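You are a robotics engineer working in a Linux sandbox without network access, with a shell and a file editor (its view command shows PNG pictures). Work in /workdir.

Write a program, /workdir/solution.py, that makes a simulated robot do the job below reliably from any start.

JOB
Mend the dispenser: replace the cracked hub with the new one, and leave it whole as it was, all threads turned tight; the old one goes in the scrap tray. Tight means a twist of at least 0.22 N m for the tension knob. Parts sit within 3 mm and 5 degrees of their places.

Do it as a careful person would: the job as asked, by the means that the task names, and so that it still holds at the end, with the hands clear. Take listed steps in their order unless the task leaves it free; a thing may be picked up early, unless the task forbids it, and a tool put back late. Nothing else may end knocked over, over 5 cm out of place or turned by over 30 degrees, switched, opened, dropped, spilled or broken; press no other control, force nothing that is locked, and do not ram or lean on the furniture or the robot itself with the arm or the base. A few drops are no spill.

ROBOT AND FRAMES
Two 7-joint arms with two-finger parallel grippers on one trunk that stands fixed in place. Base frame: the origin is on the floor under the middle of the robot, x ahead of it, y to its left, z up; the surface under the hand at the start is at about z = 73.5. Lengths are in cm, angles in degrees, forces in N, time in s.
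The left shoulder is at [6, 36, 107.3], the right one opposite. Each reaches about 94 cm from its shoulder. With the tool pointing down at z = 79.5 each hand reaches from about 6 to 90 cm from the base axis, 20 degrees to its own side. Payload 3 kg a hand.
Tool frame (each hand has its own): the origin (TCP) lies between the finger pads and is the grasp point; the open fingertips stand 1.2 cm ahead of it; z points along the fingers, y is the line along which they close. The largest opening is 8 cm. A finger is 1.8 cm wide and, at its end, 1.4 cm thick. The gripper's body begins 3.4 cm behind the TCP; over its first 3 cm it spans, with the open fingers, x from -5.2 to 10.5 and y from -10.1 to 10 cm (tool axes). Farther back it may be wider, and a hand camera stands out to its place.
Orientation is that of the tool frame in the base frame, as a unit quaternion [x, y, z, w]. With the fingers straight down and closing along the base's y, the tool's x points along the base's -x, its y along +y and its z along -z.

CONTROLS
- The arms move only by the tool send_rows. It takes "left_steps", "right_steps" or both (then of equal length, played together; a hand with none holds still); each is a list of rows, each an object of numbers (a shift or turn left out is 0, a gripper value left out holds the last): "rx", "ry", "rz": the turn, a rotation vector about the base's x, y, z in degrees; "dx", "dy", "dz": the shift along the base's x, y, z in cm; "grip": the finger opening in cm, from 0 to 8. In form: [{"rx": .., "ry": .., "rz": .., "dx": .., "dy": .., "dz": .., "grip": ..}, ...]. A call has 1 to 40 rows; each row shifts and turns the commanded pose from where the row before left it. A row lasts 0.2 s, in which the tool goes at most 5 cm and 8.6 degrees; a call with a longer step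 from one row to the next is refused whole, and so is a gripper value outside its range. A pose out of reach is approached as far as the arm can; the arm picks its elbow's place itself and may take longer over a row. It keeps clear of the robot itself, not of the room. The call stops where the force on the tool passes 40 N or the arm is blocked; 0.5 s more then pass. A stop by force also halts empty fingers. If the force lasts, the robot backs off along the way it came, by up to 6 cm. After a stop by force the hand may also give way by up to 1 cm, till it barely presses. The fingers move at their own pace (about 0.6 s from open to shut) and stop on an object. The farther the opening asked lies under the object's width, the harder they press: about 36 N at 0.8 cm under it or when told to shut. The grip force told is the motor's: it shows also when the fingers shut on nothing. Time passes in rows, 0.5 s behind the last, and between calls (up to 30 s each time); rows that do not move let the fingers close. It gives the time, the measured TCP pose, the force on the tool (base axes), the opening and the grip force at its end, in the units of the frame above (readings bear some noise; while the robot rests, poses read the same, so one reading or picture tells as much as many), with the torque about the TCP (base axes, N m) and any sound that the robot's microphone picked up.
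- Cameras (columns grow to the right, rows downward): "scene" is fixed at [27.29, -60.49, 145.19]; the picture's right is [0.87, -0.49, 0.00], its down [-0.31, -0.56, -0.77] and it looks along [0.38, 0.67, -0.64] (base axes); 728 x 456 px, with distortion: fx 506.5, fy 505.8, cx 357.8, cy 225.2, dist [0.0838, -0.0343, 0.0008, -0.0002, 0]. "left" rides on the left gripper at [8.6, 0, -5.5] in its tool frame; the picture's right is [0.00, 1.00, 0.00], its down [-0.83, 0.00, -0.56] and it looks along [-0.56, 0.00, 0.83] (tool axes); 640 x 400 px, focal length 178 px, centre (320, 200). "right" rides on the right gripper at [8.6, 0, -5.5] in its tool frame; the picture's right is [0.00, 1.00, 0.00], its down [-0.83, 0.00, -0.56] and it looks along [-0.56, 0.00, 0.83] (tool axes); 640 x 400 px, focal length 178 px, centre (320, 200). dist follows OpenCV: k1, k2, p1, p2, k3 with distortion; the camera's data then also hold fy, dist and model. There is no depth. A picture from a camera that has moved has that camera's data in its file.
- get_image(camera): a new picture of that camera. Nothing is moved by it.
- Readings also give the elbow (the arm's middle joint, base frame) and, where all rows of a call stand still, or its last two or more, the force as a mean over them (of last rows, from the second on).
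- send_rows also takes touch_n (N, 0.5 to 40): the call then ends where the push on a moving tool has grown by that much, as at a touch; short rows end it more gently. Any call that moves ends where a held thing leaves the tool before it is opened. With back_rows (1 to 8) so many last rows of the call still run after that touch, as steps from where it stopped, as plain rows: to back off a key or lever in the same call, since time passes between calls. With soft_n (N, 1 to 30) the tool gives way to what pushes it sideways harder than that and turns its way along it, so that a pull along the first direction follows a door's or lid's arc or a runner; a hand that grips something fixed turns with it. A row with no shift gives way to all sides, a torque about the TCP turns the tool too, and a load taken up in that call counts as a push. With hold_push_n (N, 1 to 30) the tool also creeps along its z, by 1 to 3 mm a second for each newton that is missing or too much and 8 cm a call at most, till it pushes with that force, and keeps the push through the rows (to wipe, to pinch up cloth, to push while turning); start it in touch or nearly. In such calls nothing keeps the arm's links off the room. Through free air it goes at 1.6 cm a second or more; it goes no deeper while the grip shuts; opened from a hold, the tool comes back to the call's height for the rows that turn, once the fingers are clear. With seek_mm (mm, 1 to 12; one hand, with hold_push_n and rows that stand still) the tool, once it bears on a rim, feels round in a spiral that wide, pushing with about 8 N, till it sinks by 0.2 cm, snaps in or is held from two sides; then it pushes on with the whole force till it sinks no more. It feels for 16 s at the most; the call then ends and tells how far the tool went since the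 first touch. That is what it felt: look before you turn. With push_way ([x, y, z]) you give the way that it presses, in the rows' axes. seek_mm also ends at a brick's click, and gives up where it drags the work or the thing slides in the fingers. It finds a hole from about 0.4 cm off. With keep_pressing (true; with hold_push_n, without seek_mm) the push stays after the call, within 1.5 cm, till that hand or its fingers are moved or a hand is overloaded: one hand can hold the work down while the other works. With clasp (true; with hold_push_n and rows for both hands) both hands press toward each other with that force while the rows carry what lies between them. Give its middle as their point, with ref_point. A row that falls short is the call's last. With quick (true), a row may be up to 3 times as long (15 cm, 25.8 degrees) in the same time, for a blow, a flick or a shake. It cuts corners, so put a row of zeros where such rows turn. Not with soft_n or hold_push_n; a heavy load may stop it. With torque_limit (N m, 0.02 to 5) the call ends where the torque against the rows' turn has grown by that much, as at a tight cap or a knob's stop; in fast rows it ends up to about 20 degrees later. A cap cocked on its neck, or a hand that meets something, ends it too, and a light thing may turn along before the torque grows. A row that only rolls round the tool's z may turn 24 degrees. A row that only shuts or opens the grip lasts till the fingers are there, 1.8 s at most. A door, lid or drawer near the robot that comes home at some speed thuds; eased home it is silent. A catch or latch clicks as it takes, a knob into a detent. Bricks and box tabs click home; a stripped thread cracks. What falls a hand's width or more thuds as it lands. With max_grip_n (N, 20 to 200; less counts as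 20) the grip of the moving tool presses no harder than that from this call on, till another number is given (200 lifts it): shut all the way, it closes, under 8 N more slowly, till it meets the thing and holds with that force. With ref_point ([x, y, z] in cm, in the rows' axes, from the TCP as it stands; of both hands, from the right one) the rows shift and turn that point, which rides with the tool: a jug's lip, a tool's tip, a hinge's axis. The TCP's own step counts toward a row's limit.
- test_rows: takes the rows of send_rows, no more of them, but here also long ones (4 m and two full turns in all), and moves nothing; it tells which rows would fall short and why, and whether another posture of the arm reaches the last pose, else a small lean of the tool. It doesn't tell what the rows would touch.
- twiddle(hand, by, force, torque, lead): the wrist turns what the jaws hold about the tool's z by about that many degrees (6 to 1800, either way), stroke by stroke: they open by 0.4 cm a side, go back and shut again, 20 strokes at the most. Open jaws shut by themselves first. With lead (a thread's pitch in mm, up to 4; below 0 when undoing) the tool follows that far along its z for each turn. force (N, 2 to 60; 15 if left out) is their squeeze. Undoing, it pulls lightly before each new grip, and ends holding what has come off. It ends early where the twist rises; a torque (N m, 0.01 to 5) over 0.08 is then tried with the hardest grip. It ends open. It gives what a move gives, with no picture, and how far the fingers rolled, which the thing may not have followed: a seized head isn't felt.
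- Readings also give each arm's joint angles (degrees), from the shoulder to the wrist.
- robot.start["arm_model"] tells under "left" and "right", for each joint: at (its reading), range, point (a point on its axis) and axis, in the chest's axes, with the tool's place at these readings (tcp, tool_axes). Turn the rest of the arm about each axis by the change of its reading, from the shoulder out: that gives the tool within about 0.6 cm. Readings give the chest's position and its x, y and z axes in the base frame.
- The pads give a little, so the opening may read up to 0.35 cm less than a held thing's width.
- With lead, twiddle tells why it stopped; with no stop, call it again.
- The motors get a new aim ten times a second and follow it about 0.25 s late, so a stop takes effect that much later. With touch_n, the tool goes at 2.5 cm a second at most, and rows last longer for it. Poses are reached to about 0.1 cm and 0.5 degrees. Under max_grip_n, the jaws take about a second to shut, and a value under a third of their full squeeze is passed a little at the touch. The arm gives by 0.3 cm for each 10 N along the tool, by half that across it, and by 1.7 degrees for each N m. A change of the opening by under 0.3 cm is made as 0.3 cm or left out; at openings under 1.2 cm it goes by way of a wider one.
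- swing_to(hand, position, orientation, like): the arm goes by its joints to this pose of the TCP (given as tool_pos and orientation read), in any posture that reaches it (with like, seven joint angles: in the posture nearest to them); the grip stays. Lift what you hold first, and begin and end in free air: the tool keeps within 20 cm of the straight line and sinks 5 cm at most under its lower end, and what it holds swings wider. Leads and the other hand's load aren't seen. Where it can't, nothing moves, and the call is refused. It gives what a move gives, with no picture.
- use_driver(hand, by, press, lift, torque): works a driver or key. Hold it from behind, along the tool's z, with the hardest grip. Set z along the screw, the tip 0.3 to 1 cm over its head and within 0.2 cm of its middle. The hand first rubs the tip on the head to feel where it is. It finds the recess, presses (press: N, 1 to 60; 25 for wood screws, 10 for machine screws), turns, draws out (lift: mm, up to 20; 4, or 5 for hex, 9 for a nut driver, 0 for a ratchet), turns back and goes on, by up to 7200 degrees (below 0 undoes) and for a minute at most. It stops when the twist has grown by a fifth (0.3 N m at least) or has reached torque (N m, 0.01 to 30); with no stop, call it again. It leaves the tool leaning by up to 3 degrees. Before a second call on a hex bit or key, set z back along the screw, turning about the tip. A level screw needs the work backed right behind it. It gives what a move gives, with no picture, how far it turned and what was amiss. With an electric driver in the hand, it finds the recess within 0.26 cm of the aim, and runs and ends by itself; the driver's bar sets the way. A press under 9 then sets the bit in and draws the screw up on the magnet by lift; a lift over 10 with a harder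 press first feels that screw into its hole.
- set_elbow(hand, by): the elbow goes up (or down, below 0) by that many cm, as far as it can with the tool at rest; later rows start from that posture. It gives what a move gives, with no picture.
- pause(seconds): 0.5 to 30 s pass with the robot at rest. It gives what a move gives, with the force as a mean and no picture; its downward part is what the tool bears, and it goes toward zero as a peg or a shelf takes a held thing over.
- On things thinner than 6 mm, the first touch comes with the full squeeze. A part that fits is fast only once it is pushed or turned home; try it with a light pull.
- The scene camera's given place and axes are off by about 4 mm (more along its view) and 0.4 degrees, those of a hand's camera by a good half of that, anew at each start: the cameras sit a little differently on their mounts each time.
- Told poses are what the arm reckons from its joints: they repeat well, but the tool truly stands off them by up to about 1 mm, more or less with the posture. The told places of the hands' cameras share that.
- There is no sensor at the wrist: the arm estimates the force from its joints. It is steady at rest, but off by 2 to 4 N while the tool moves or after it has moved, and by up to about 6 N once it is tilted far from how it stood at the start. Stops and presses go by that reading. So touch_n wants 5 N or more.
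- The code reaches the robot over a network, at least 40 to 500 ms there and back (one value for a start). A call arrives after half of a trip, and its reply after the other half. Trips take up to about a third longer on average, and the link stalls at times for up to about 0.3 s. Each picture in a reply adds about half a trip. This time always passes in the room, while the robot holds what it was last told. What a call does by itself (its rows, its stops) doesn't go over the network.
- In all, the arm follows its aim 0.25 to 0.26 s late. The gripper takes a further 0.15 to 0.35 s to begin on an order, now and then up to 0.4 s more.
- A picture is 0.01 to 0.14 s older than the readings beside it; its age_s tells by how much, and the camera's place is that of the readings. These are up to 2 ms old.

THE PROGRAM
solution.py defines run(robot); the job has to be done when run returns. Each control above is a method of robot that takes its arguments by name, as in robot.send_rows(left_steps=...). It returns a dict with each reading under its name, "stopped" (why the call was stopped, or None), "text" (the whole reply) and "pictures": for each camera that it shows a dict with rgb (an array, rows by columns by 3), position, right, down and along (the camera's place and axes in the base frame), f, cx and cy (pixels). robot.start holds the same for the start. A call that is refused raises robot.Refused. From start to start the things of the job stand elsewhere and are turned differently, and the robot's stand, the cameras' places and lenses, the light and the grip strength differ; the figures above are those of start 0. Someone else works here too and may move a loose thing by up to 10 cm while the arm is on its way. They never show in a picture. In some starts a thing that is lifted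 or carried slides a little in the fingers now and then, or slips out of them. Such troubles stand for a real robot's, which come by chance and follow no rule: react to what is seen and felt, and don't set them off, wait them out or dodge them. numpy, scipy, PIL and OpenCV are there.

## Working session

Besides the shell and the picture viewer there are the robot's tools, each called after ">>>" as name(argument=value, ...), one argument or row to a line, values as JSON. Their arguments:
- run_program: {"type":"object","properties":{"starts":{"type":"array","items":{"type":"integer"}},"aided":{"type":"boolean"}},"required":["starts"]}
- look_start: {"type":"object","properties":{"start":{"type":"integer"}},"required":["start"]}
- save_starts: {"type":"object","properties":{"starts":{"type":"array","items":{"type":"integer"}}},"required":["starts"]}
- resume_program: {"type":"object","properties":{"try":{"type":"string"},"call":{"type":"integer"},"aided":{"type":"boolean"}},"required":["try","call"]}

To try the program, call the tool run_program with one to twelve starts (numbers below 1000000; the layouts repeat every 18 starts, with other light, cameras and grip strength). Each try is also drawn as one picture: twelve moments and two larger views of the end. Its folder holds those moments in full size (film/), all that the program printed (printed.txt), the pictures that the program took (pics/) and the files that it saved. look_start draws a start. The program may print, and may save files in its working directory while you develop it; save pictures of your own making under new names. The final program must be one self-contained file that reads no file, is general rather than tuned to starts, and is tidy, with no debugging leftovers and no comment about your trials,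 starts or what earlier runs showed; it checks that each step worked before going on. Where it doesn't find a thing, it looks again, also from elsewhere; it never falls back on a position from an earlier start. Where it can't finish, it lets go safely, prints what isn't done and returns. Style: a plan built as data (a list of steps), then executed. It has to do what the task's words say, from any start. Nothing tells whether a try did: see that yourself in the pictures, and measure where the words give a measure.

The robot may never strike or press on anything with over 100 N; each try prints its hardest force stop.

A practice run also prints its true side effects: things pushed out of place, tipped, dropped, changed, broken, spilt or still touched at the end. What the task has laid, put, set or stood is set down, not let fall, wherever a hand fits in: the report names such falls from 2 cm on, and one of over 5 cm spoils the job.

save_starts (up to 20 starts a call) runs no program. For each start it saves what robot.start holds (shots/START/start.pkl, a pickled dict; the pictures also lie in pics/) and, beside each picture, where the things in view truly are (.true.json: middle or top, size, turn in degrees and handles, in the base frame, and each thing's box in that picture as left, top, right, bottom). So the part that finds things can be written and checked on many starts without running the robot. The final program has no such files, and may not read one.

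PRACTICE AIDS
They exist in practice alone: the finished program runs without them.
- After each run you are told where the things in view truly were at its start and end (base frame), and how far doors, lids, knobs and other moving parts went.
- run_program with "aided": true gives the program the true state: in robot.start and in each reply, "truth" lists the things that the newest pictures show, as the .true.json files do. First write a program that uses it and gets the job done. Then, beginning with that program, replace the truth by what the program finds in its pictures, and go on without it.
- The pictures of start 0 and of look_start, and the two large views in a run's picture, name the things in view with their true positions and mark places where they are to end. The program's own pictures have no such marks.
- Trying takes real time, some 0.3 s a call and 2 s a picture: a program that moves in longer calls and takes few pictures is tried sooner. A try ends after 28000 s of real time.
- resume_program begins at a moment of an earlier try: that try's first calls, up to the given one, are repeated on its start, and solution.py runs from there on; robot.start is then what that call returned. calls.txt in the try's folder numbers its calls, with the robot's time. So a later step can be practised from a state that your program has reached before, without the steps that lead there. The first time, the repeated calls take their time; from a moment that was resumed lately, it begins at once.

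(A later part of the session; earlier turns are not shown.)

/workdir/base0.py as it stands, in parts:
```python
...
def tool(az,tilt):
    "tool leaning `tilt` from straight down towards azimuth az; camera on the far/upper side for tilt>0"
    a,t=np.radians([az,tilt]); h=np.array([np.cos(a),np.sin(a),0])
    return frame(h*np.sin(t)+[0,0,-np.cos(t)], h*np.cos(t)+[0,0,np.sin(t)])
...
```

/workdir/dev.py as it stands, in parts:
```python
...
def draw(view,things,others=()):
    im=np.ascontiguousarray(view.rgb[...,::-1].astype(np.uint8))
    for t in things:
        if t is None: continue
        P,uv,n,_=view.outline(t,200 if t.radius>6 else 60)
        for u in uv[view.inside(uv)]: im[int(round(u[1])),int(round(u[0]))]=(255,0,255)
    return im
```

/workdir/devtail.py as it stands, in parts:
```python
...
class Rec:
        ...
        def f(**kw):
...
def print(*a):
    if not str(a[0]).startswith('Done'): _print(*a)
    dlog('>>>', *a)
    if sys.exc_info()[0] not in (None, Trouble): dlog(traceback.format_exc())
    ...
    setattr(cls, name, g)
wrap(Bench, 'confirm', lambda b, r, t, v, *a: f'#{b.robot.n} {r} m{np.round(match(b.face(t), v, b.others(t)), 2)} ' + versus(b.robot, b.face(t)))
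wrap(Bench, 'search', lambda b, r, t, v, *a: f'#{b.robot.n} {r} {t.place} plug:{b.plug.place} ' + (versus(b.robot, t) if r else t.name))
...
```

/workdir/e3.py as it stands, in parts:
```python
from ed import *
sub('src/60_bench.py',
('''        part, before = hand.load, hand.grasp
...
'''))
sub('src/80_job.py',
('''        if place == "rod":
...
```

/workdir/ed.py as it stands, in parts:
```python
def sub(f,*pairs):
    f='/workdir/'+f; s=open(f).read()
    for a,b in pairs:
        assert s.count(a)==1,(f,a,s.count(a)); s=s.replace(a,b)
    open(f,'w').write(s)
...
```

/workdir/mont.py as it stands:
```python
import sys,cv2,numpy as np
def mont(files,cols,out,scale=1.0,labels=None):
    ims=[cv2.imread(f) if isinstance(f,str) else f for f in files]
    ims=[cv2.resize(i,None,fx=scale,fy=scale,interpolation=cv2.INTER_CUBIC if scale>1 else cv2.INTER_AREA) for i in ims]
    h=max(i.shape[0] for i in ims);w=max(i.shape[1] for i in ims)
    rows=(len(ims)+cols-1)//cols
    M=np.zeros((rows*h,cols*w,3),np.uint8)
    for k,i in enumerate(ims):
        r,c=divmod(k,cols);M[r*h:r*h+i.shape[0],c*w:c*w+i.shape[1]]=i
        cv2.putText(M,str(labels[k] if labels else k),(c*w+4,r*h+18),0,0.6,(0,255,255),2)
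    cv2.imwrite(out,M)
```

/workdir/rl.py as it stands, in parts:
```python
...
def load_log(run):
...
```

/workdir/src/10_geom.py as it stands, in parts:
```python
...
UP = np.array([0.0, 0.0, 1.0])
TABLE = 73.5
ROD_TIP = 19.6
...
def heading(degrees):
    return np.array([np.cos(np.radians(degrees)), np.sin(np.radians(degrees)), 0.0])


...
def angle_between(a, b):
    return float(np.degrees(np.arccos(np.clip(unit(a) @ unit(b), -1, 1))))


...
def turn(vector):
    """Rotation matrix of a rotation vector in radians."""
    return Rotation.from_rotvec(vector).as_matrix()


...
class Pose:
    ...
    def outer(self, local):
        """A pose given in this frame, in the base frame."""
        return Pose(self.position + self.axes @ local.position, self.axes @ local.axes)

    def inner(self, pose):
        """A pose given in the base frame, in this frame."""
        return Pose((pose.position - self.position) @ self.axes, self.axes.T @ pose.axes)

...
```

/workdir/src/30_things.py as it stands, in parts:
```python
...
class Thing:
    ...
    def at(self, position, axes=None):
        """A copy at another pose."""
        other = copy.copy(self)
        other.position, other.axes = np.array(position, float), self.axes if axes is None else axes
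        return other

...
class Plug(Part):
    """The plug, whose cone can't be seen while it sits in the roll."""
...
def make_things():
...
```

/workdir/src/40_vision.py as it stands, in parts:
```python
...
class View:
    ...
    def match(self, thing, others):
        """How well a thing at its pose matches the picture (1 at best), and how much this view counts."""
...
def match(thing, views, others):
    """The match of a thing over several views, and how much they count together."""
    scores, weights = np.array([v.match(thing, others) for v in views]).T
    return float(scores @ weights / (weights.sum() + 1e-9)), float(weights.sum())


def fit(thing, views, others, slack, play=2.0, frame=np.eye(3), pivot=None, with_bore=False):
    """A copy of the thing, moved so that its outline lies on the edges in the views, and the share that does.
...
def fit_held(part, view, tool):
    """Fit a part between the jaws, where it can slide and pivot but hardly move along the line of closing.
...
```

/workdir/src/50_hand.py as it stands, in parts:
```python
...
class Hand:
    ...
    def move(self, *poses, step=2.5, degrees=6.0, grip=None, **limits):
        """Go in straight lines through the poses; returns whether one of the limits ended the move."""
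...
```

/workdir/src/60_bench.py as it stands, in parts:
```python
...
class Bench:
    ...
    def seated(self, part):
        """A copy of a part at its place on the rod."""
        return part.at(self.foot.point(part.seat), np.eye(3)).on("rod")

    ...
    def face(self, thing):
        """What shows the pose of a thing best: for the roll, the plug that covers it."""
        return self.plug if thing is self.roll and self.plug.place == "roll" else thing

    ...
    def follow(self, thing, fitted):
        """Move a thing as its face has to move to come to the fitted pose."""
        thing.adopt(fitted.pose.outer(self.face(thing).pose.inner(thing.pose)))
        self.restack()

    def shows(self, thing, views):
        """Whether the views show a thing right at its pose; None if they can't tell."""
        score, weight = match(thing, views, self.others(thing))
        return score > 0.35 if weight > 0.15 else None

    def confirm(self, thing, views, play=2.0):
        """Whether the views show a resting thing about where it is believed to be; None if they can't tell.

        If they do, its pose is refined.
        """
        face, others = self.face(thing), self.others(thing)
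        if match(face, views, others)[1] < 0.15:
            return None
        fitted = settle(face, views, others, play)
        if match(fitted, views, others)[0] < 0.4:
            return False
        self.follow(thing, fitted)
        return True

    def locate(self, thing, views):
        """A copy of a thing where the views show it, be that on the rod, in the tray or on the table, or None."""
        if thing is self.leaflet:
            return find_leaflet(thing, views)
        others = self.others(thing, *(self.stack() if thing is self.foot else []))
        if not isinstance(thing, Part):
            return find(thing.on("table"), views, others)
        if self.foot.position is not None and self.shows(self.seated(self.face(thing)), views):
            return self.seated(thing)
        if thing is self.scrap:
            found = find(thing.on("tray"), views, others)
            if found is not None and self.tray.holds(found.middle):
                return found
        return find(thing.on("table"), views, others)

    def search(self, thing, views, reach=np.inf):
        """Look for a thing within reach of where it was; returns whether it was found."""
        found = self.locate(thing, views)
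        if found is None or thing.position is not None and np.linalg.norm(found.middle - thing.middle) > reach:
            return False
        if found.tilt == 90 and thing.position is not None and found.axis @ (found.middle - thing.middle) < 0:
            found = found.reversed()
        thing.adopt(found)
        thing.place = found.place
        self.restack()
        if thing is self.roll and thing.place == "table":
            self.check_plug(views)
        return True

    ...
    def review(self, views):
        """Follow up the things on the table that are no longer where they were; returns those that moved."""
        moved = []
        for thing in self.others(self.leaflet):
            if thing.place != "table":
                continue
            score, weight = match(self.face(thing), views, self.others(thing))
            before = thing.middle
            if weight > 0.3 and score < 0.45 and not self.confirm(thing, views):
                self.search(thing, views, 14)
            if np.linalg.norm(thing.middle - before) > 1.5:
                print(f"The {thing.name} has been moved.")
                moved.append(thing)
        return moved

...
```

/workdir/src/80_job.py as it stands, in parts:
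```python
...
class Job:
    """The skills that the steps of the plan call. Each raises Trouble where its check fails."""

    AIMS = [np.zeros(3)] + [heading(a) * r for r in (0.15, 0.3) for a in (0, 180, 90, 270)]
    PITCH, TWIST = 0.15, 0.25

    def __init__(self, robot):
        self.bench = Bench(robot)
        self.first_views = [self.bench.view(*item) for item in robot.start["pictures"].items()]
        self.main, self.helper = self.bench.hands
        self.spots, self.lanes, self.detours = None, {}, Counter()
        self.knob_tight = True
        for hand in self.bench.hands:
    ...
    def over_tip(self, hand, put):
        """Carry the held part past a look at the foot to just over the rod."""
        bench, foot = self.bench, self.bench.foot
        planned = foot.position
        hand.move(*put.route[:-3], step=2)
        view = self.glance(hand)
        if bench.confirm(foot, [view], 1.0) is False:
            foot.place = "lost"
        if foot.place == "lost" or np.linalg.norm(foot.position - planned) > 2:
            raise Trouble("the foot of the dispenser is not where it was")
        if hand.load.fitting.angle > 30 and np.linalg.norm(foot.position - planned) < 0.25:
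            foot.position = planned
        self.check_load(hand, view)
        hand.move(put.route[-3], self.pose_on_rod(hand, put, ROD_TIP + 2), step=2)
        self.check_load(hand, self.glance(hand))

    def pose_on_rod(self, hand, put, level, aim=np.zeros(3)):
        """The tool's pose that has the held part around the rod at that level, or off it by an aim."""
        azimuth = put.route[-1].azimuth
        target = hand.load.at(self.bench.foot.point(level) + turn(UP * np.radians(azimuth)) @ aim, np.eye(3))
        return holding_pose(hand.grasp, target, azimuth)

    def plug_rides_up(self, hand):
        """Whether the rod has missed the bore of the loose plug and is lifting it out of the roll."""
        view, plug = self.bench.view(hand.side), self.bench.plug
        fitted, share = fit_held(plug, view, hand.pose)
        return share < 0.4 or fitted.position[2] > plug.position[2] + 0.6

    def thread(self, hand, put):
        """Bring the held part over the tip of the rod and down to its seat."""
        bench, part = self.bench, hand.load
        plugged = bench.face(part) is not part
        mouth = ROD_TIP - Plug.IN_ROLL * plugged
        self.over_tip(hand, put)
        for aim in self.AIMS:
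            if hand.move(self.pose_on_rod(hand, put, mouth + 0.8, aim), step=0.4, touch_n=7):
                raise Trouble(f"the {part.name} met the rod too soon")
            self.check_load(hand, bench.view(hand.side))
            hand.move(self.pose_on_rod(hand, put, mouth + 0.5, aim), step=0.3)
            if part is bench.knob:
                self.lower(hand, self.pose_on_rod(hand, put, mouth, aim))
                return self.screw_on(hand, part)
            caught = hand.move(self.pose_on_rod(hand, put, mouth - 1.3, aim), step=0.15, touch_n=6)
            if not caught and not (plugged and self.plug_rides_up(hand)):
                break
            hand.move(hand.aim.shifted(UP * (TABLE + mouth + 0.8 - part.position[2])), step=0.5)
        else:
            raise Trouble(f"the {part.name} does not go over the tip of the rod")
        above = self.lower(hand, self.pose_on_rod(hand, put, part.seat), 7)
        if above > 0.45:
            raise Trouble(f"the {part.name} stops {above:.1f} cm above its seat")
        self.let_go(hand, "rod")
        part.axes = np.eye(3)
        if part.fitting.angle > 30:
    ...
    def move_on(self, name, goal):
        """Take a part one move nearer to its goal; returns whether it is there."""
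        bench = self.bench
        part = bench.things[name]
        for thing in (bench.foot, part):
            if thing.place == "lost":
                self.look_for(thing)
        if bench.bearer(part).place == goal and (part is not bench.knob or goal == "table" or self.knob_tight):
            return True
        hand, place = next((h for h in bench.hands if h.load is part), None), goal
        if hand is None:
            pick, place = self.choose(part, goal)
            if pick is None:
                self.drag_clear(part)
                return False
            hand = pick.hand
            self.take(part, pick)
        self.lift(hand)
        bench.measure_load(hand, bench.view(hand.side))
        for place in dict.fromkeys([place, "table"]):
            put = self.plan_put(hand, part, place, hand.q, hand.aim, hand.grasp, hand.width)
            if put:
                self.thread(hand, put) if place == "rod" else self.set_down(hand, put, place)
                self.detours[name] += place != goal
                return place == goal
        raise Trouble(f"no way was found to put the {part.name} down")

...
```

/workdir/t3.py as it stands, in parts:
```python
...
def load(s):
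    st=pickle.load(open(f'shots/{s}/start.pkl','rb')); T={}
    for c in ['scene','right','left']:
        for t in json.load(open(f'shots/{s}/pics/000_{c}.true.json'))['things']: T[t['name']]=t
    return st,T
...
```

View /workdir/v/z.png

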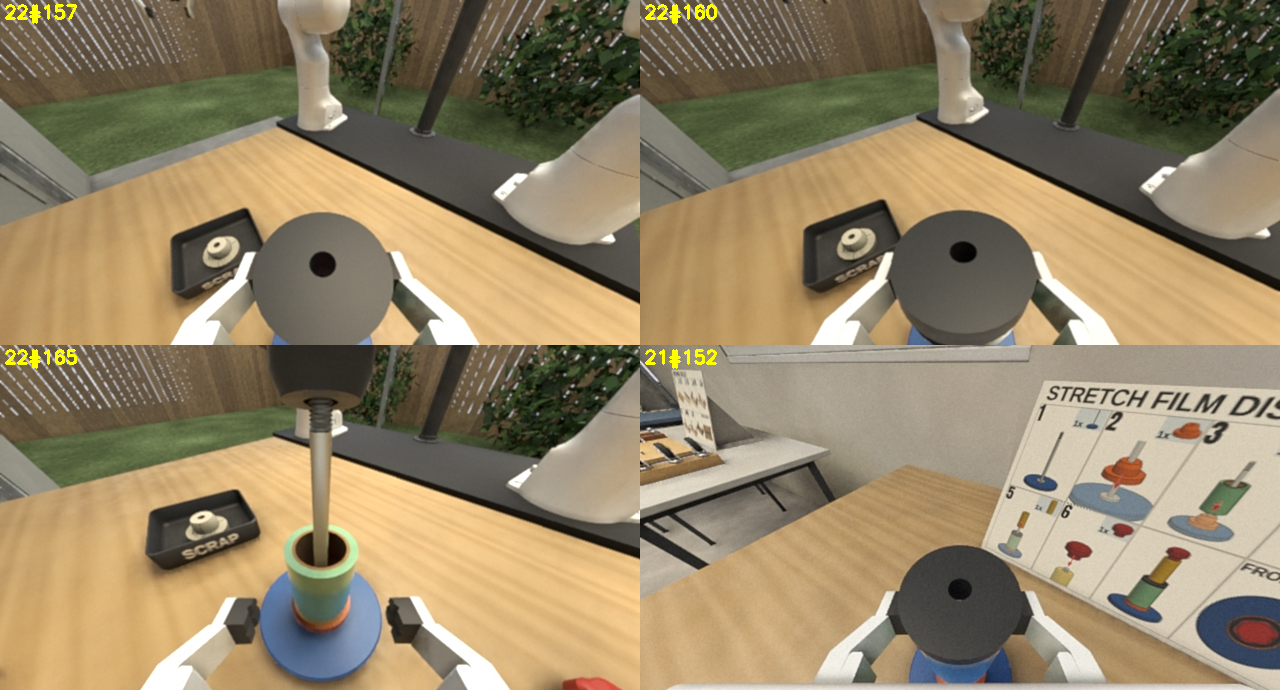

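```bash
cd /workdir; cat > t19.py <<'EOF'
# aim error at threading: (part err - foot err) from dev.txt
import re,sys,glob,numpy as np
def vec(s): return np.array([float(x) for x in s.split()])
for d in sorted(sum([glob.glob(a+'*') for a in sys.argv[1:]],[])):
    L=open(d+'/dev.txt').read().split('\n'); foot=None; out=[]; last=None; fh=[]
    for i,l in enumerate(L):
        m=re.search(r'confirm.* foot \[(.*?)\].*err \[(.*?)\]',l)
        if m: foot=(vec(m[1]),vec(m[2])); fh.append(foot)
        m=re.search(r'measure_load.*\] (new hub|plug|roll|grip|knob) \[(.*?)\].*err \[(.*?)\]',l)
        if m and "'touch_n': 7" in L[i-1]:
            true_part=vec(m[2])-vec(m[3]); true_foot=foot[0]-foot[1]
            e=(true_part-true_foot)[:2]; out.append(f"{m[1][:4]} {np.hypot(*e):.2f} p{vec(m[3])[:2]} f{foot[1][:2]}")
    print(d[-7:],' | '.join(out).replace('  ',' '))
EOF
python t19.py runs/017 runs/014 | cut -c1-250
```

```text
_start0 new 0.10 p[-0.04 -0.03] f[ 0.14 -0.09] | plug 0.10 p[-0.01 -0.01] f[ 0.1 -0.1] | grip 0.14 p[ 0.17 -0.06] f[ 0.08 -0.13] | knob 0.10 p[ 0.05 -0.04] f[ 0.05 -0.12]
_start1 new 0.00 p[ 0.01 -0.07] f[-0.08 0.06] | plug 0.14 p[-0.08 0.03] f[ 0.03 -0.07] | grip 0.22 p[ 0.18 -0.16] f[-0.05 -0.03] | knob 0.00 p[-0.02 -0.05] f[-0.04 -0.02]
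start11 new 0.10 p[-0.08 0.04] f[-0.06 -0.09] | plug 0.14 p[0.03 0.13] f[-0.05 -0.07] | grip 0.14 p[ 0.03 -0.1 ] f[-0.06 -0.01] | knob 0.14 p[-0.02 0.08] f[-0.04 -0.01]
start12 new 0.00 p[-0.03 -0. ] f[-0.01 -0. ] | plug 0.10 p[ 0.01 -0.01] f[-0.04 -0.04] | grip 0.14 p[ 0.08 -0. ] f[-0.04 0. ] | grip 0.41 p[ 0.13 -0.11] f[-0.04 0. ] | grip 0.00 p[ 0.08 -0.04] f[-0.04 0. ] | knob 0.14 p[ 0.05 -0.05] f[-0.04 0.01]
start13 new 0.00 p[-0.04 0.02] f[-0.04 0.06] | plug 0.00 p[-0.07 -0.01] f[ 0.03 -0.01] | grip 0.10 p[0.1 0.05] f[-0.01 0.03] | knob 0.10 p[ 0.05 -0. ] f[-0.03 0.02]
start14 new 0.10 p[-0.08 0.02] f[ 0.  -0.11] | plug 0.20 p[-0.06 0.01] f[ 0.  -0.09] | grip 0.14 p[ 0.16 -0.23] f[ 0.03 -0.07] | knob 0.10 p[0.1 0.03] f[ 0.01 -0.04]
start15 new 0.14 p[-0.08 -0.19] f[-0.08 -0.09] | plug 0.10 p[-0.12 -0.06] f[ 0.03 -0.14] | grip 0.14 p[ 0.11 -0.23] f[-0.02 -0.16] | grip 0.36 p[ 0.12 -0.23] f[-0.02 -0.16] | grip 0.10 p[ 0.1 -0.24] f[-0.02 -0.16] | knob 0.10 p[ 0.05 -0.11] f[-0.02 -
start16 new 0.10 p[ 0.03 -0.01] f[-0.01 -0.06] | plug 0.10 p[-0.01 -0.05] f[-0.02 -0.19] | grip 0.20 p[ 0.23 -0.08] f[ 0.01 -0.14] | knob 0.10 p[ 0.05 -0.08] f[ 0.13 -0.12]
start17 new 0.10 p[ 0.06 -0.01] f[-0.08 -0.15] | plug 0.22 p[0.05 0.12] f[-0.07 -0.14] | grip 0.10 p[ 0.05 -0.15] f[-0.02 -0.09] | knob 0.10 p[-0.03 -0.07] f[-0.02 -0.06]
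_start5 new 0.00 p[-0.01 -0.14] f[ 0.06 -0.02] | plug 0.10 p[-0.  -0.16] f[ 0.04 -0.01] | grip 0.10 p[ 0.14 -0.13] f[-0.02 -0.1 ] | knob 0.00 p[-0.02 -0.09] f[-0.01 -0.1 ]
_start7 new 0.14 p[0.01 0.17] f[-0.1  0.02] | plug 0.14 p[0.07 0.14] f[-0.09 0.02] | grip 0.14 p[0.02 0.01] f[-0.11 0.11] | knob 0.00 p[0.02 0.08] f[0.01 0.1 ]
_start9 new 0.10 p[-0.02 -0.13] f[0.02 0.04] | plug 0.10 p[ 0.04 -0.01] f[ 0.02 -0.07] | grip 0.10 p[ 0.13 -0.02] f[ 0.01 -0.02] | knob 0.00 p[-0.01 -0.07] f[ 0.  -0.03]
start18 new 0.14 p[-0.06 -0. ] f[0.09 0.1 ] | plug 0.20 p[-0.05 0.07] f[ 0.04 -0. ] | grip 0.10 p[0.16 0.02] f[0.08 0.03] | knob 0.00 p[0.07 0.08] f[0.04 0.02]
start19 new 0.20 p[-0.02 -0.04] f[-0.05 0.2 ] | plug 0.10 p[-0.08 0.15] f[0.02 0.06] | grip 0.22 p[ 0.14 -0.02] f[-0.04 0.09] | knob 0.14 p[0.04 0. ] f[-0.06 0.09]
start20 new 0.10 p[-0.06 0.07] f[-0.16 -0.02] | plug 0.20 p[-0.09 0.11] f[-0.13 -0.01] | grip 0.14 p[-0.  -0.06] f[-0.13 0.05] | knob 0.00 p[-0.15 0.05] f[-0.12 0.03]
start21 new 0.10 p[0.03 0.05] f[0.09 0.08] | plug 0.14 p[-0.05 -0.01] f[0.09 0.08] | grip 0.10 p[0.17 0.08] f[0.05 0.03] | knob 0.00 p[0.03 0.05] f[0.08 0.03]
start22 new 0.41 p[-0.  0.12] f[-0.14 -0.27] | new 0.45 p[0.02 0.13] f[-0.14 -0.27] | new 0.22 p[0.02 0.06] f[-0.14 -0.27] | plug 0.36 p[0.04 0.18] f[-0.21 -0.11]
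start23 new 0.10 p[ 0.04 -0.04] f[-0.01 -0.04] | plug 0.10 p[-0.11 -0.13] f[ 0.02 -0. ] | grip 0.28 p[0.17 0.01] f[-0.05 -0.11] | knob 0.10 p[ 0.01 -0.05] f[-0.04 -0.09]
start24 new 0.00 p[ 0.03 -0.03] f[0.08 0.09] | plug 0.10 p[0.04 0.08] f[ 0.05 -0.08] | grip 0.20 p[0.29 0.02] f[ 0.04 -0.02] | knob 0.10 p[0.12 0.01] f[0.01 0.03]
start25 new 0.10 p[0.01 0.16] f[-0.02 -0.07] | plug 0.00 p[0.05 0.11] f[-0.03 -0.09] | grip 0.10 p[0.15 0.08] f[0.02 0.06] | knob 0.00 p[-0. 0.] f[0.03 0.04]
start26 new 0.00 p[ 0.02 -0.02] f[-0.03 0.04] | plug 0.10 p[-0.08 -0.02] f[ 0.02 -0.08] | grip 0.20 p[ 0.14 -0.01] f[-0.02 -0.04] | knob 0.00 p[-0.05 -0. ] f[-0.01 -0.01]
start27 new 0.14 p[-0.04 -0.05] f[-0.05 0.1 ] | plug 0.10 p[-0.09 0.1 ] f[-0.04 -0.03] | grip 0.32 p[ 0.2 -0.15] f[-0.1  0.02] | grip 0.54 p[ 0.21 -0.12] f[-0.1  0.02] | grip 0.22 p[ 0.16 -0.17] f[-0.1  0.02] | knob 0.10 p[-0.  -0.03] f[-0.08 0.01]
start28 new 0.10 p[ 0.01 -0.05] f[0.16 0.05] | plug 0.10 p[0.04 0.05] f[ 0.09 -0.07] | grip 0.00 p[0.08 0.03] f[0.05 0. ] | knob 0.10 p[ 0.08 -0.05] f[ 0.06 -0.01]
start31 new 0.00 p[0.04 0.1 ] f[0.08 0.08] | plug 0.10 p[-0.01 0.07] f[-0.01 0.26] | grip 0.14 p[0.14 0.25] f[0.02 0.16] | knob 0.00 p[0.03 0.1 ] f[0.05 0.18]
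```

```bash
cd /workdir; grep -n "MOUNT\|confirm.* foot" runs/017_start22/dev.txt | cut -c1-150 | head -24; sed -n 128,152p runs/017_start22/dev.txt | cut -c1-170; cat dev.py | head -40
```

```text
20:MOUNT left [-0.091, 0.073, 0.196, 0.029, -0.087, 0.332]
21:   confirm [0.1s] #18 True m[0.91 6.23] foot [55.66 17.17 83.3 ] tilt 0.0 err [-0.04 -0.03  0.  ] ttilt 0
24:MOUNT scene [-0.03, 0.139, -0.01, -0.338, 0.025, 0.01]
29:   confirm [0.0s] #23 True m[0.87 1.39] foot [55.67 17.14 83.3 ] tilt 0.0 err [-0.03 -0.06  0.  ] ttilt 0
31:   confirm [0.0s] #25 True m[0.89 1.3 ] foot [55.66 17.15 83.3 ] tilt 0.0 err [-0.04 -0.05  0.  ] ttilt 0
57:   confirm [0.0s] #49 True m[0.87 1.39] foot [55.65 17.14 83.3 ] tilt 0.0 err [-0.05 -0.06  0.  ] ttilt 0
59:   confirm [0.0s] #51 True m[0.92 1.21] foot [55.67 17.14 83.3 ] tilt 0.0 err [-0.03 -0.06  0.  ] ttilt 0
78:   confirm [0.0s] #68 True m[0.8  0.96] foot [55.7  17.22 83.3 ] tilt 0.0 err [-0.    0.02  0.  ] ttilt 0
80:   confirm [0.0s] #70 True m[0.91 1.3 ] foot [55.63 17.18 83.3 ] tilt 0.0 err [-0.07 -0.02  0.  ] ttilt 0
99:   confirm [0.0s] #87 True m[0.77 2.  ] foot [55.75 17.18 83.3 ] tilt 0.0 err [ 0.05 -0.02  0.  ] ttilt 0
101:   confirm [0.0s] #89 True m[0.75 2.  ] foot [55.68 17.2  83.3 ] tilt 0.0 err [-0.02 -0.    0.  ] ttilt 0
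130:   confirm [0.0s] #116 True m[0.96 2.  ] foot [55.56 16.93 83.3 ] tilt 0.0 err [-0.14 -0.27  0.  ] ttilt 0
153:   confirm [0.0s] #138 True m[0.67 1.3 ] foot [55.68 17.22 83.3 ] tilt 0.0 err [-0.02  0.12  0.  ] ttilt 0
159:   confirm [0.1s] #142 True m[0.47 1.24] foot [55.78 16.89 83.3 ] tilt 0.0 err [ 0.08 -0.21  0.  ] ttilt 0
170:   confirm [0.0s] #152 True m[0.68 2.  ] foot [55.49 16.99 83.3 ] tilt 0.0 err [-0.21 -0.11  0.  ] ttilt 0
184:   confirm [0.0s] #165 True m[0.83 1.3 ] foot [55.71 17.16 83.3 ] tilt 0.0 err [0.01 0.06 0.  ] ttilt 0
   plan_put [0.4s] new hub->rod cost 0.31 az -120 spot [55.7 17.2 76.7] tilt 0
#114 t368 send_rows l 21 {} -> [62.75, 29.29, 88.45] F[0.1, 3.1, -2.0] Mz0.08 w3.54 
   confirm [0.0s] #116 True m[0.96 2.  ] foot [55.56 16.93 83.3 ] tilt 0.0 err [-0.14 -0.27  0.  ] ttilt 0
   measure_load [0.1s] #116 False in hand [-2.74  0.    1.66] axis [67.2 -0. ] new hub [62.81 29.38 86.72] tilt 19.3 err [ 0.01  0.08 -0.08] ttilt 19
#117 t372 send_rows l 14 {} -> [55.85, 17.3, 98.26] F[0.4, 3.9, -1.6] Mz0.11 w3.54 
   measure_load [0.1s] #119 False in hand [-2.74 -0.    1.68] axis [66.9  0. ] new hub [55.59 16.91 96.57] tilt 0.5 err [-0.01  0.11 -0.13] ttilt 0
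#120 t374 send_rows l 3 {'touch_n': 7} -> [55.84, 17.34, 97.15] F[0.1, 2.8, -2.1] Mz0.19 w3.54 
   measure_load [0.1s] #121 False in hand [-2.73 -0.    1.68] axis [66.7  0. ] new hub [55.6  16.92 95.47] tilt 0.2 err [-0.    0.12 -0.03] ttilt 0
#122 t375 send_rows l 2 {} -> [55.75, 17.3, 96.8] F[0.6, 1.8, -1.7] Mz0.04 w3.54 
#123 t377 send_rows l 13 {'touch_n': 6} -> [55.76, 17.31, 96.23] F[0.7, 2.5, 0.3] Mz0.0 w3.54 stopped in row 7 (left hand): TOUCH the row's line, as far along as the tool
#124 t378 send_rows l 2 {} -> [55.74, 17.3, 97.07] F[-0.3, 3.8, -2.3] Mz0.05 w3.54 
#125 t379 send_rows l 1 {'touch_n': 7} -> [55.76, 17.31, 97.05] F[-0.3, 3.7, -1.9] Mz0.04 w3.54 
   measure_load [0.1s] #126 False in hand [-2.76 -0.    1.68] axis [67.   0.1] new hub [55.52 16.93 95.34] tilt 0.5 err [ 0.02  0.13 -0.16] ttilt 0
#127 t380 send_rows l 1 {} -> [55.67, 17.18, 96.8] F[0.6, 3.4, -1.2] Mz0.07 w3.54 
#128 t381 send_rows l 13 {'touch_n': 6} -> [55.72, 17.15, 96.2] F[-2.0, 2.9, -0.2] Mz0.19 w3.54 stopped in row 6 (left hand): TOUCH the row's line, as far along as the to
#129 t382 send_rows l 2 {} -> [55.68, 17.13, 97.13] F[0.1, 2.8, -2.4] Mz0.1 w3.54 
#130 t383 send_rows l 1 {'touch_n': 7} -> [55.85, 17.44, 97.1] F[0.5, 2.3, -1.6] Mz-0.03 w3.54 
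   measure_load [0.1s] #131 False in hand [-2.74 -0.    1.67] axis [67.   0.1] new hub [55.62 17.06 95.42] tilt 0.4 err [ 0.02  0.06 -0.08] ttilt 0
#132 t384 send_rows l 2 {} -> [55.94, 17.47, 96.79] F[-0.1, 3.1, -0.5] Mz-0.04 w3.54 
#133 t387 send_rows l 13 {'touch_n': 6} -> [55.89, 17.5, 94.93] F[-0.8, 3.6, -1.4] Mz0.17 w3.54 
#134 t394 send_rows l 32 {'touch_n': 13} -> [55.96, 17.58, 79.04] F[0.2, 6.3, 2.2] Mz-0.07 w3.54 
#135 t396 send_rows l 22 {'touch_n': 6} -> [55.95, 17.56, 78.36] F[0.5, 5.9, 0.4] Mz-0.03 w3.54 stopped in row 7 (left hand): TOUCH the row's line, as far along as the to
   lower [0.0s] -0.01
#136 t397 send_rows l 1 {} -> [55.85, 17.44, 78.35] F[0.4, 3.9, -0.2] Mz0.05 w5.54 
#137 t399 send_rows l 6 {} -> [58.67, 22.12, 80.71] F[-0.1, 3.4, -0.3] Mz0.03 w5.54 
import pickle,json,time,glob,sys
exec(''.join(open(f).read() for f in sorted(glob.glob('/workdir/src/[1-9]*.py'))))
from t3 import load
def views_of(st):
    S=[]
    for h in('left','right'):
        a=Arm(st['arm_model'][h],np.array(st['chest position']),st['chest axes']); q=st[h+'_joint angles']
        S+= [a.body(q)[0],a.pose(q)[0].place(hand_spheres(8))]
    return [View(p,c,np.vstack(S)) for c,p in st['pictures'].items()]
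def draw(view,things,others=()):
    im=np.ascontiguousarray(view.rgb[...,::-1].astype(np.uint8))
    for t in things:
        if t is None: continue
        P,uv,n,_=view.outline(t,200 if t.radius>6 else 60)
        for u in uv[view.inside(uv)]: im[int(round(u[1])),int(round(u[0]))]=(255,0,255)
    return im
```

```bash
cd /workdir; cat > t20.py <<'EOF'
from rl import *
from mont import mont
out,view=load_log('017_start22'); m=np.array([-0.091, 0.073, 0.196, 0.029, -0.087, 0.332]); m[3:]=np.radians(m[3:])
ims=[]
for n in (115,151,89,138):
    v=view(n,m); X=make_things(); f=X['foot']; f.position=np.array([55.68,17.18,TABLE])
    im=draw(v,[f]); ims.append(cv2.resize(im[60:345,160:480],None,fx=2,fy=2,interpolation=cv2.INTER_NEAREST))
mont(ims,2,'v/z.png',1.0,[115,151,89,138])
EOF
python t20.py
```

```text
(no output)
```

View /workdir/v/z.png

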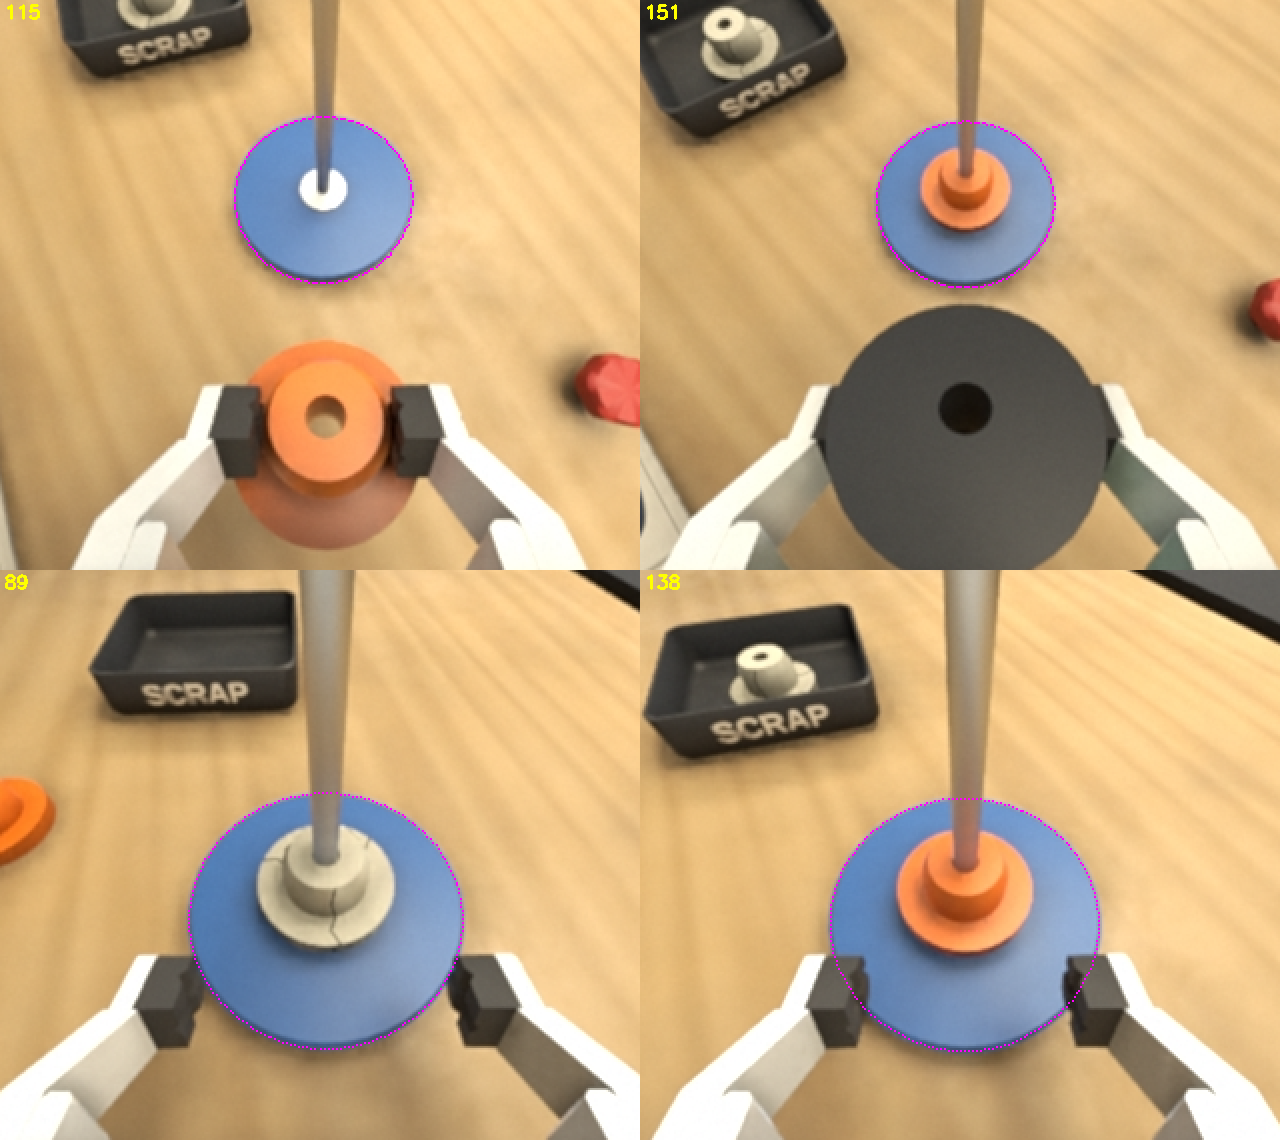

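```bash
cd /workdir; cat > t21.py <<'EOF'
import re,sys,glob,numpy as np
def vec(s): return np.array([float(x) for x in s.split()])
R={}
for d in sorted(sum([glob.glob(a+'*') for a in sys.argv[1:]],[])):
    L=open(d+'/dev.txt').read().split('\n'); az=None; seen=set()
    for i,l in enumerate(L):
        m=re.search(r'plan_put.*->rod cost \S+ az (\S+)',l)
        if m: az=np.radians(float(m[1]))
        m=re.search(r'confirm.* foot \[(.*?)\].*err \[(.*?)\]',l)
        if m: foot=(vec(m[1]),vec(m[2]))
        m=re.search(r'measure_load.*in hand \[(.*?)\] axis \[(.*?)\] (new hub|plug|roll|grip|knob) \[(.*?)\] tilt (\S+) err \[(.*?)\] ttilt (\S+)',l)
        if m and "'touch_n': 7" in L[i-1] and m[3] not in seen:
            seen.add(m[3]); e=vec(m[6]); c,s=np.cos(az),np.sin(az); f=foot[1]
            R.setdefault(m[3],[]).append([c*e[0]+s*e[1],-s*e[0]+c*e[1],e[2],c*f[0]+s*f[1],-s*f[0]+c*f[1],vec(m[2])[0],float(m[7])])
for k,v in R.items(): v=np.array(v); print(k,len(v),'along,across,z,foot along,across,angle,ttilt',v.mean(0).round(2),v.std(0).round(2))
EOF
python t21.py runs/017 runs/014; cat src/10_geom.py | sed -n 1,60p
```

```text
new hub 24 along,across,z,foot along,across,angle,ttilt [-5.000e-02 -2.000e-02 -6.000e-02  7.000e-02  0.000e+00  6.712e+01
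  4.000e-02] [0.06 0.05 0.06 0.09 0.06 0.43 0.2 ]
plug 24 along,across,z,foot along,across,angle,ttilt [-7.00e-02 -1.00e-02 -2.00e-02  8.00e-02 -1.00e-02  7.86e+01  5.40e-01] [0.07 0.06 0.04 0.07 0.05 0.26 0.5 ]
grip 23 along,across,z,foot along,across,angle,ttilt [-0.16  0.    0.01 -0.01  0.02 -0.17  8.52] [ 0.07  0.06  0.05  0.07  0.06  0.56 36.56]
knob 23 along,across,z,foot along,across,angle,ttilt [-0.02  0.01  0.04 -0.    0.01  0.12  0.22] [0.06 0.06 0.04 0.06 0.07 0.29 0.41]
import copy
from collections import Counter, namedtuple

import cv2
import numpy as np
from scipy.spatial.transform import Rotation

UP = np.array([0.0, 0.0, 1.0])
TABLE = 73.5
ROD_TIP = 19.6
HOVER = TABLE + 33


# ---------------------------------------------------------------- geometry

def unit(v):
    v = np.asarray(v, float)
    return v / np.maximum(np.linalg.norm(v, axis=-1, keepdims=True), 1e-9)


def heading(degrees):
    return np.array([np.cos(np.radians(degrees)), np.sin(np.radians(degrees)), 0.0])


def bearing(v):
    return float(np.degrees(np.arctan2(v[1], v[0])))


def wrapped(degrees):
    return (degrees + 180) % 360 - 180


def angle_between(a, b):
    return float(np.degrees(np.arccos(np.clip(unit(a) @ unit(b), -1, 1))))


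def ramp(x, low, high):
    return np.clip((x - low) / (high - low), 0, 1)


def turn(vector):
    """Rotation matrix of a rotation vector in radians."""
    return Rotation.from_rotvec(vector).as_matrix()


def turn_between(a, b):
    """The shortest rotation that takes direction a to direction b."""
    return turn(unit(np.cross(a, b)) * np.radians(angle_between(a, b)))


def at_height(p, z):
    return np.array([p[0], p[1], z], float)


def tool_axes(azimuth, tilt):
    """Jaws level, camera on the azimuth's side, fingers leaning that way by tilt from straight down."""
    ahead, t = heading(azimuth), np.radians(tilt)
    z = ahead * np.sin(t) - UP * np.cos(t)
    x = ahead * np.cos(t) + UP * np.sin(t)
    return np.column_stack([x, np.cross(z, x), z])
```

```bash
cd /workdir; cat > t22.py <<'EOF'
# features of the plug check
import re
from rl import *
for d in sorted(glob.glob('runs/017*')+glob.glob('runs/014*')):
    L=open(d+'/dev.txt').read().split('\n'); out,view=load_log(d[5:])
    m=np.array(eval(re.search(r'\[.*\]',[l for l in L if l.startswith('MOUNT')][0])[0])); m[3:]=np.radians(m[3:])
    for i,l in enumerate(L):
        if 'plug_rides_up' in l:
            n=int(re.match(r'#(\d+)',L[i-1])[1])+1
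            ml=[x for x in L[:i] if 'measure_load' in x][-1]; n0=int(re.search(r'#(\d+)',ml)[1])
            v0,v=view(n0,m),view(n,m); p=make_things()['plug']
            mid=np.array([float(x) for x in re.search(r'plug \[(.*?)\]',ml)[1].split()]); p.position=mid-UP*1.5
            p0,s0=fit_held(p,v0,v0.tool); q=p0.pose; q=v.tool.outer(v0.tool.inner(q)); p1=p0.at(q.position,q.axes)
            f,s=fit_held(p1,v,v.tool)
            z0=fit(p0,[v0],[],np.zeros(6),0,with_bore=True)[1]; z1=fit(p1,[v],[],np.zeros(6),0,with_bore=True)[1]
            print(d[-7:],f'{s0:.2f} {s:.2f} | fixed {z0:.2f} {z1:.2f} | dz {f.position[2]-p1.position[2]:.2f} shift {np.linalg.norm(f.position-p1.position):.2f} tilt {angle_between(f.axis,p1.axis):.1f}')
EOF
python t22.py
```

```text
_start0 0.98 0.97 | fixed 0.98 0.96 | dz -0.00 shift 0.01 tilt 0.1
_start1 0.96 0.97 | fixed 0.96 0.95 | dz -0.00 shift 0.02 tilt 0.2
start11 0.86 0.87 | fixed 0.86 0.82 | dz -0.01 shift 0.03 tilt 0.2
start12 0.89 0.85 | fixed 0.89 0.85 | dz 0.00 shift 0.01 tilt 0.1
start13 0.98 0.98 | fixed 0.98 0.85 | dz 0.01 shift 0.05 tilt 0.2
start14 0.96 0.94 | fixed 0.96 0.93 | dz 0.01 shift 0.02 tilt 0.3
start15 0.98 0.96 | fixed 0.98 0.85 | dz 0.00 shift 0.04 tilt 0.1
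start16 0.88 0.88 | fixed 0.88 0.87 | dz 0.00 shift 0.01 tilt 0.4
start17 0.86 0.84 | fixed 0.86 0.84 | dz 0.00 shift 0.01 tilt 0.0
_start5 0.94 0.98 | fixed 0.94 0.97 | dz 0.00 shift 0.02 tilt 0.1
_start7 0.85 0.80 | fixed 0.85 0.79 | dz 0.01 shift 0.02 tilt 0.1
_start9 0.99 0.98 | fixed 0.99 0.98 | dz 0.00 shift 0.01 tilt 0.1
start18 0.93 0.95 | fixed 0.93 0.90 | dz 0.01 shift 0.04 tilt 0.3
start19 0.96 0.96 | fixed 0.96 0.64 | dz 0.00 shift 0.08 tilt 0.2
start20 0.88 0.89 | fixed 0.88 0.90 | dz 0.00 shift 0.01 tilt 0.1
start21 0.99 0.98 | fixed 0.99 0.90 | dz 0.01 shift 0.04 tilt 0.1
start22 0.97 0.92 | fixed 0.97 0.14 | dz 0.59 shift 0.69 tilt 12.1
start23 0.96 0.97 | fixed 0.96 0.74 | dz -0.01 shift 0.05 tilt 0.1
start24 0.98 0.96 | fixed 0.98 0.96 | dz 0.01 shift 0.01 tilt 0.1
start25 0.89 0.85 | fixed 0.89 0.85 | dz -0.00 shift 0.01 tilt 0.3
start26 0.98 0.97 | fixed 0.98 0.93 | dz 0.01 shift 0.03 tilt 0.2
start27 0.97 0.97 | fixed 0.97 0.76 | dz 0.01 shift 0.07 tilt 0.1
start28 0.99 0.98 | fixed 0.99 0.98 | dz 0.00 shift 0.01 tilt 0.1
start31 0.97 0.97 | fixed 0.97 0.87 | dz -0.00 shift 0.04 tilt 0.1
```

```bash
cd /workdir; cp -r src src_v17; cat > /tmp/e.py <<'EOF'
import sys; sys.path.insert(0,'/workdir')
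from ed import *
sub('src/60_bench.py',
('''    def confirm(self, thing, views, play=2.0):
        """Whether the views show a resting thing about where it is believed to be; None if they can't tell.

        If they do, its pose is refined.
        """''','''    def confirm(self, thing, views, play=2.0, blur=0.0):
        """Whether the views show a resting thing about where it is believed to be; None if they can't tell.

        If they do, its pose is refined, unless they put it off by less than their blur (cm).
        """'''),
('''            return False
        self.follow(thing, fitted)
        return True''','''            return False
        if np.linalg.norm(fitted.middle - face.middle) >= blur:
            self.follow(thing, fitted)
        return True'''),
('''        if self.foot.position is not None and self.shows(self.seated(self.face(thing)), views):
''','''        if self.foot.position is not None and any(self.shows(self.seated(t), views) for t in (self.face(thing), thing)):
'''),
('''        if thing is self.roll and thing.place == "table":
''','''        if thing is self.roll:
'''),
('not self.confirm(thing, views):','not self.confirm(thing, views, blur=0.6):'))
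sub('src/80_job.py',
('''    AIMS = [np.zeros(3)] + [heading(a) * r for r in (0.15, 0.3) for a in (0, 180, 90, 270)]
''','''    # Offsets from the rod, ahead of and beside the hand, at which a bore is tried in turn.
    AIMS = [heading(a) * r - [0.13, 0, 0] for r, a in [(0, 0)] + [(r, a) for r in (0.17, 0.32) for a in (180, 0, 90, 270)]]
'''),
('''        if bench.confirm(foot, [view], 1.0) is False:
''','''        if bench.confirm(foot, [view], 1.0, 0.5 * (hand.load.fitting.angle > 30)) is False:
'''),
('''        if hand.load.fitting.angle > 30 and np.linalg.norm(foot.position - planned) < 0.25:
            foot.position = planned
''',''),
('''        return share < 0.4 or fitted.position[2] > plug.position[2] + 0.6
''','''        return share < 0.4 or fitted.position[2] > plug.position[2] + 0.3 or angle_between(fitted.axis, plug.axis) > 4

    def enters(self, hand, put, mouth, aim):
        """Feel the bore of the held part over the tip of the rod; returns whether that has gone in."""
        plugged = self.bench.face(hand.load) is not hand.load
        for depth in (1.2, 2.2, 3.4)[:3 if plugged else 1]:
            if hand.move(self.pose_on_rod(hand, put, mouth - depth, aim), step=0.15, touch_n=6) or plugged and self.plug_rides_up(hand):
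                return False
        return True
'''),
('''        plugged = bench.face(part) is not part
        mouth = ROD_TIP - Plug.IN_ROLL * plugged
''','''        mouth = ROD_TIP - Plug.IN_ROLL * (bench.face(part) is not part)
'''),
('''        for aim in self.AIMS:
''','''        for aim in [np.zeros(3)] if part is bench.knob else self.AIMS:
'''),
('''            caught = hand.move(self.pose_on_rod(hand, put, mouth - 1.3, aim), step=0.15, touch_n=6)
            if not caught and not (plugged and self.plug_rides_up(hand)):
                break
''','''            if self.enters(hand, put, mouth, aim):
                break
'''))
EOF
python /tmp/e.py; sed -i 's/lambda b, r, t, v, \*a: f/lambda b, r, t, v, *a, **k: f/' devtail.py; ./build.sh dev; cat v/mc0?.txt | tr -d '\0' | grep -a -v ^OK | cut -c1-200 | head -40; cat v/mc0?.txt | tr -d '\0' | grep -a -c ^OK; cat tmc.py
```

```text
1954 solution.py
FAIL 2 c5 new hub t180 at [86. -2.] az -101 near leaflet 0.4 DRAG r 1.0 | new>tab r 0.2+6.2 t121 | new>tab r 0.1+5.3 t121 | new>tab r 0.1+5.3 t121 | new>tab r 0.1+5.3 t121 | new>tab r 0.1+5.3 t121 | n
FAIL 4 c5 new hub t180 at [66.  3.] az 161 near tray 0.5 new>tab l 0.3+5.4 t121 | new>tab l 0.1+4.5 t121 | new>tab l 0.1+4.5 t121 | new>tab l 0.1+4.5 t121 | new>tab l 0.1+4.5 t121 | new>tab l 0.1+4.5 
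FAIL 6 c5 new hub t180 at [80. 14.] az 115 near foot 0.8 NOWAY 1s
FAIL 6 c15 cracked hub t180 at [83. 20.] az -171 near foot 1.6 NOWAY 1s
FAIL 8 c10 grip t90 at [77. 14.] az 40 near foot 1.9 NOWAY 1s
FAIL 10 c12 knob t180 at [70.  6.] az 15 near foot 1.3 NOWAY 1s
FAIL 10 c16 knob t90 at [70.  9.] az 133 near foot 1.2 NOWAY 1s
FAIL 12 c7 plug t58 at [74.  7.] az -81 near foot 0.9 NOWAY 0s
FAIL 14 c14 cracked hub t121 at [76.  6.] az -36 near tray 2.2 DRAG l 0.1 | DRAG l 0.6 | NOWAY 4s
FAIL 1 c13 cracked hub t0 at [75. 14.] az 0 near foot 0.4 NOWAY 2s
FAIL 3 c8 plug t180 at [83. 31.] az 80 near foot 0.7 NOWAY 1s
FAIL 7 c15 cracked hub t180 at [74. 10.] az -64 near foot 1.3 NOWAY 2s
FAIL 13 c5 new hub t180 at [ 68. -11.] az 78 near foot 0.5 new>tab r 0.7+7.5 t121 | new>tab r 1.1+6.9 t121 | new>tab r 1.1+6.9 t121 | new>tab r 1.1+6.9 t121 | new>tab r 1.1+6.9 t121 | new>tab r 1.1+6.
FAIL 15 c13 cracked hub t0 at [80. 21.] az 0 near foot 0.5 NOWAY 1s
FAIL 17 c4 new hub t121 at [73. -6.] az 135 near tray 0.8 NOWAY 1s
219
# Monte Carlo: moved or toppled parts at the refit stage
from tplan import *
import copy,os
def state(job):
    b=job.bench
    return {n:(t.position.copy(),t.axes.copy(),t.place) for n,t in b.things.items()},dict(job.lanes),Counter(job.detours)
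def restore(job,s):
    for n,(p,a,pl) in s[0].items(): t=job.bench.things[n]; t.position,t.axes,t.place=p.copy(),a.copy(),pl
    job.lanes=dict(s[1]); job.detours=Counter()
def scatter(b,part,rng,centre,reach,tilt,clear):
    for k in range(200):
        p=centre+heading(rng.uniform(0,360))*reach*np.sqrt(rng.uniform(0.05,1))
        c=part.resting(p,tilt,rng.uniform(-180,180))
        S=c.pose.place(c.spheres())
        oth=[o for o in b.others(part) if not (o is b.plug and b.plug.place=='roll' and part is b.roll)]
        if gap(S,oth)>clear and not b.tray.holds(c.middle-UP*0) and 38<p[0]: part.adopt(c); part.place='table'; b.restack(); return True
    return False
def cases(s,seed,only=None):
    job,b=setup(s); stages={}; out=[]
    for step in PLAN[2:]:
        stages[step.arguments]=state(job); 
        if not sim(job,*step.arguments,out): print(s,'BASE',out)
    for i,(name,goal,kind) in enumerate([('new hub','rod',0),('roll','rod',0),('grip','rod',0),('knob','rod',0),('new hub','rod',121),('new hub','rod',180),('roll','rod',90),('plug','rod',58),('plug','rod',180),('plug','rod',0),('grip','rod',90),('knob','rod',54),('knob','rod',180),('cracked hub','tray',0),('cracked hub','tray',121),('cracked hub','tray',180),('knob','rod',90)]):
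        if only is not None and i not in only: continue
        rng=np.random.default_rng([s,seed,i])
        restore(job,stages[(name,goal)]); part=b.things[name]
        home=stages[('roll','rod')][0]['roll'][0] if name=='plug' else b.tray.position if name=='cracked hub' else part.position
        moved=kind==0 and name not in('plug','cracked hub')
        centre=home if moved else home+(b.foot.position-home)*rng.uniform(0,1)
        if not scatter(b,part,rng,centre,10 if moved else 12,kind,2.0 if moved else 0.3): continue
        yield job,b,i,name,goal,kind
if __name__=='__main__':
  for s in eval(sys.argv[1]):
    for job,b,i,name,goal,kind in cases(s,int(sys.argv[2]),eval(sys.argv[3]) if len(sys.argv)>3 else None):
        part=b.things[name]; t0=time.time(); out=[]; S=part.pose.place(part.spheres())
        near=min(b.others(part),key=lambda o:gap(S,[o])); d=f'{s} c{i} {name} t{kind} at {part.middle[:2].round(0)} az {bearing(part.axis):.0f} near {near.name} {gap(S,[near]):.1f}'
        ok=sim(job,name,goal,out)
        print('OK  ' if ok else 'FAIL',d,' | '.join(out),'%.0fs'%(time.time()-t0),flush=True)
```

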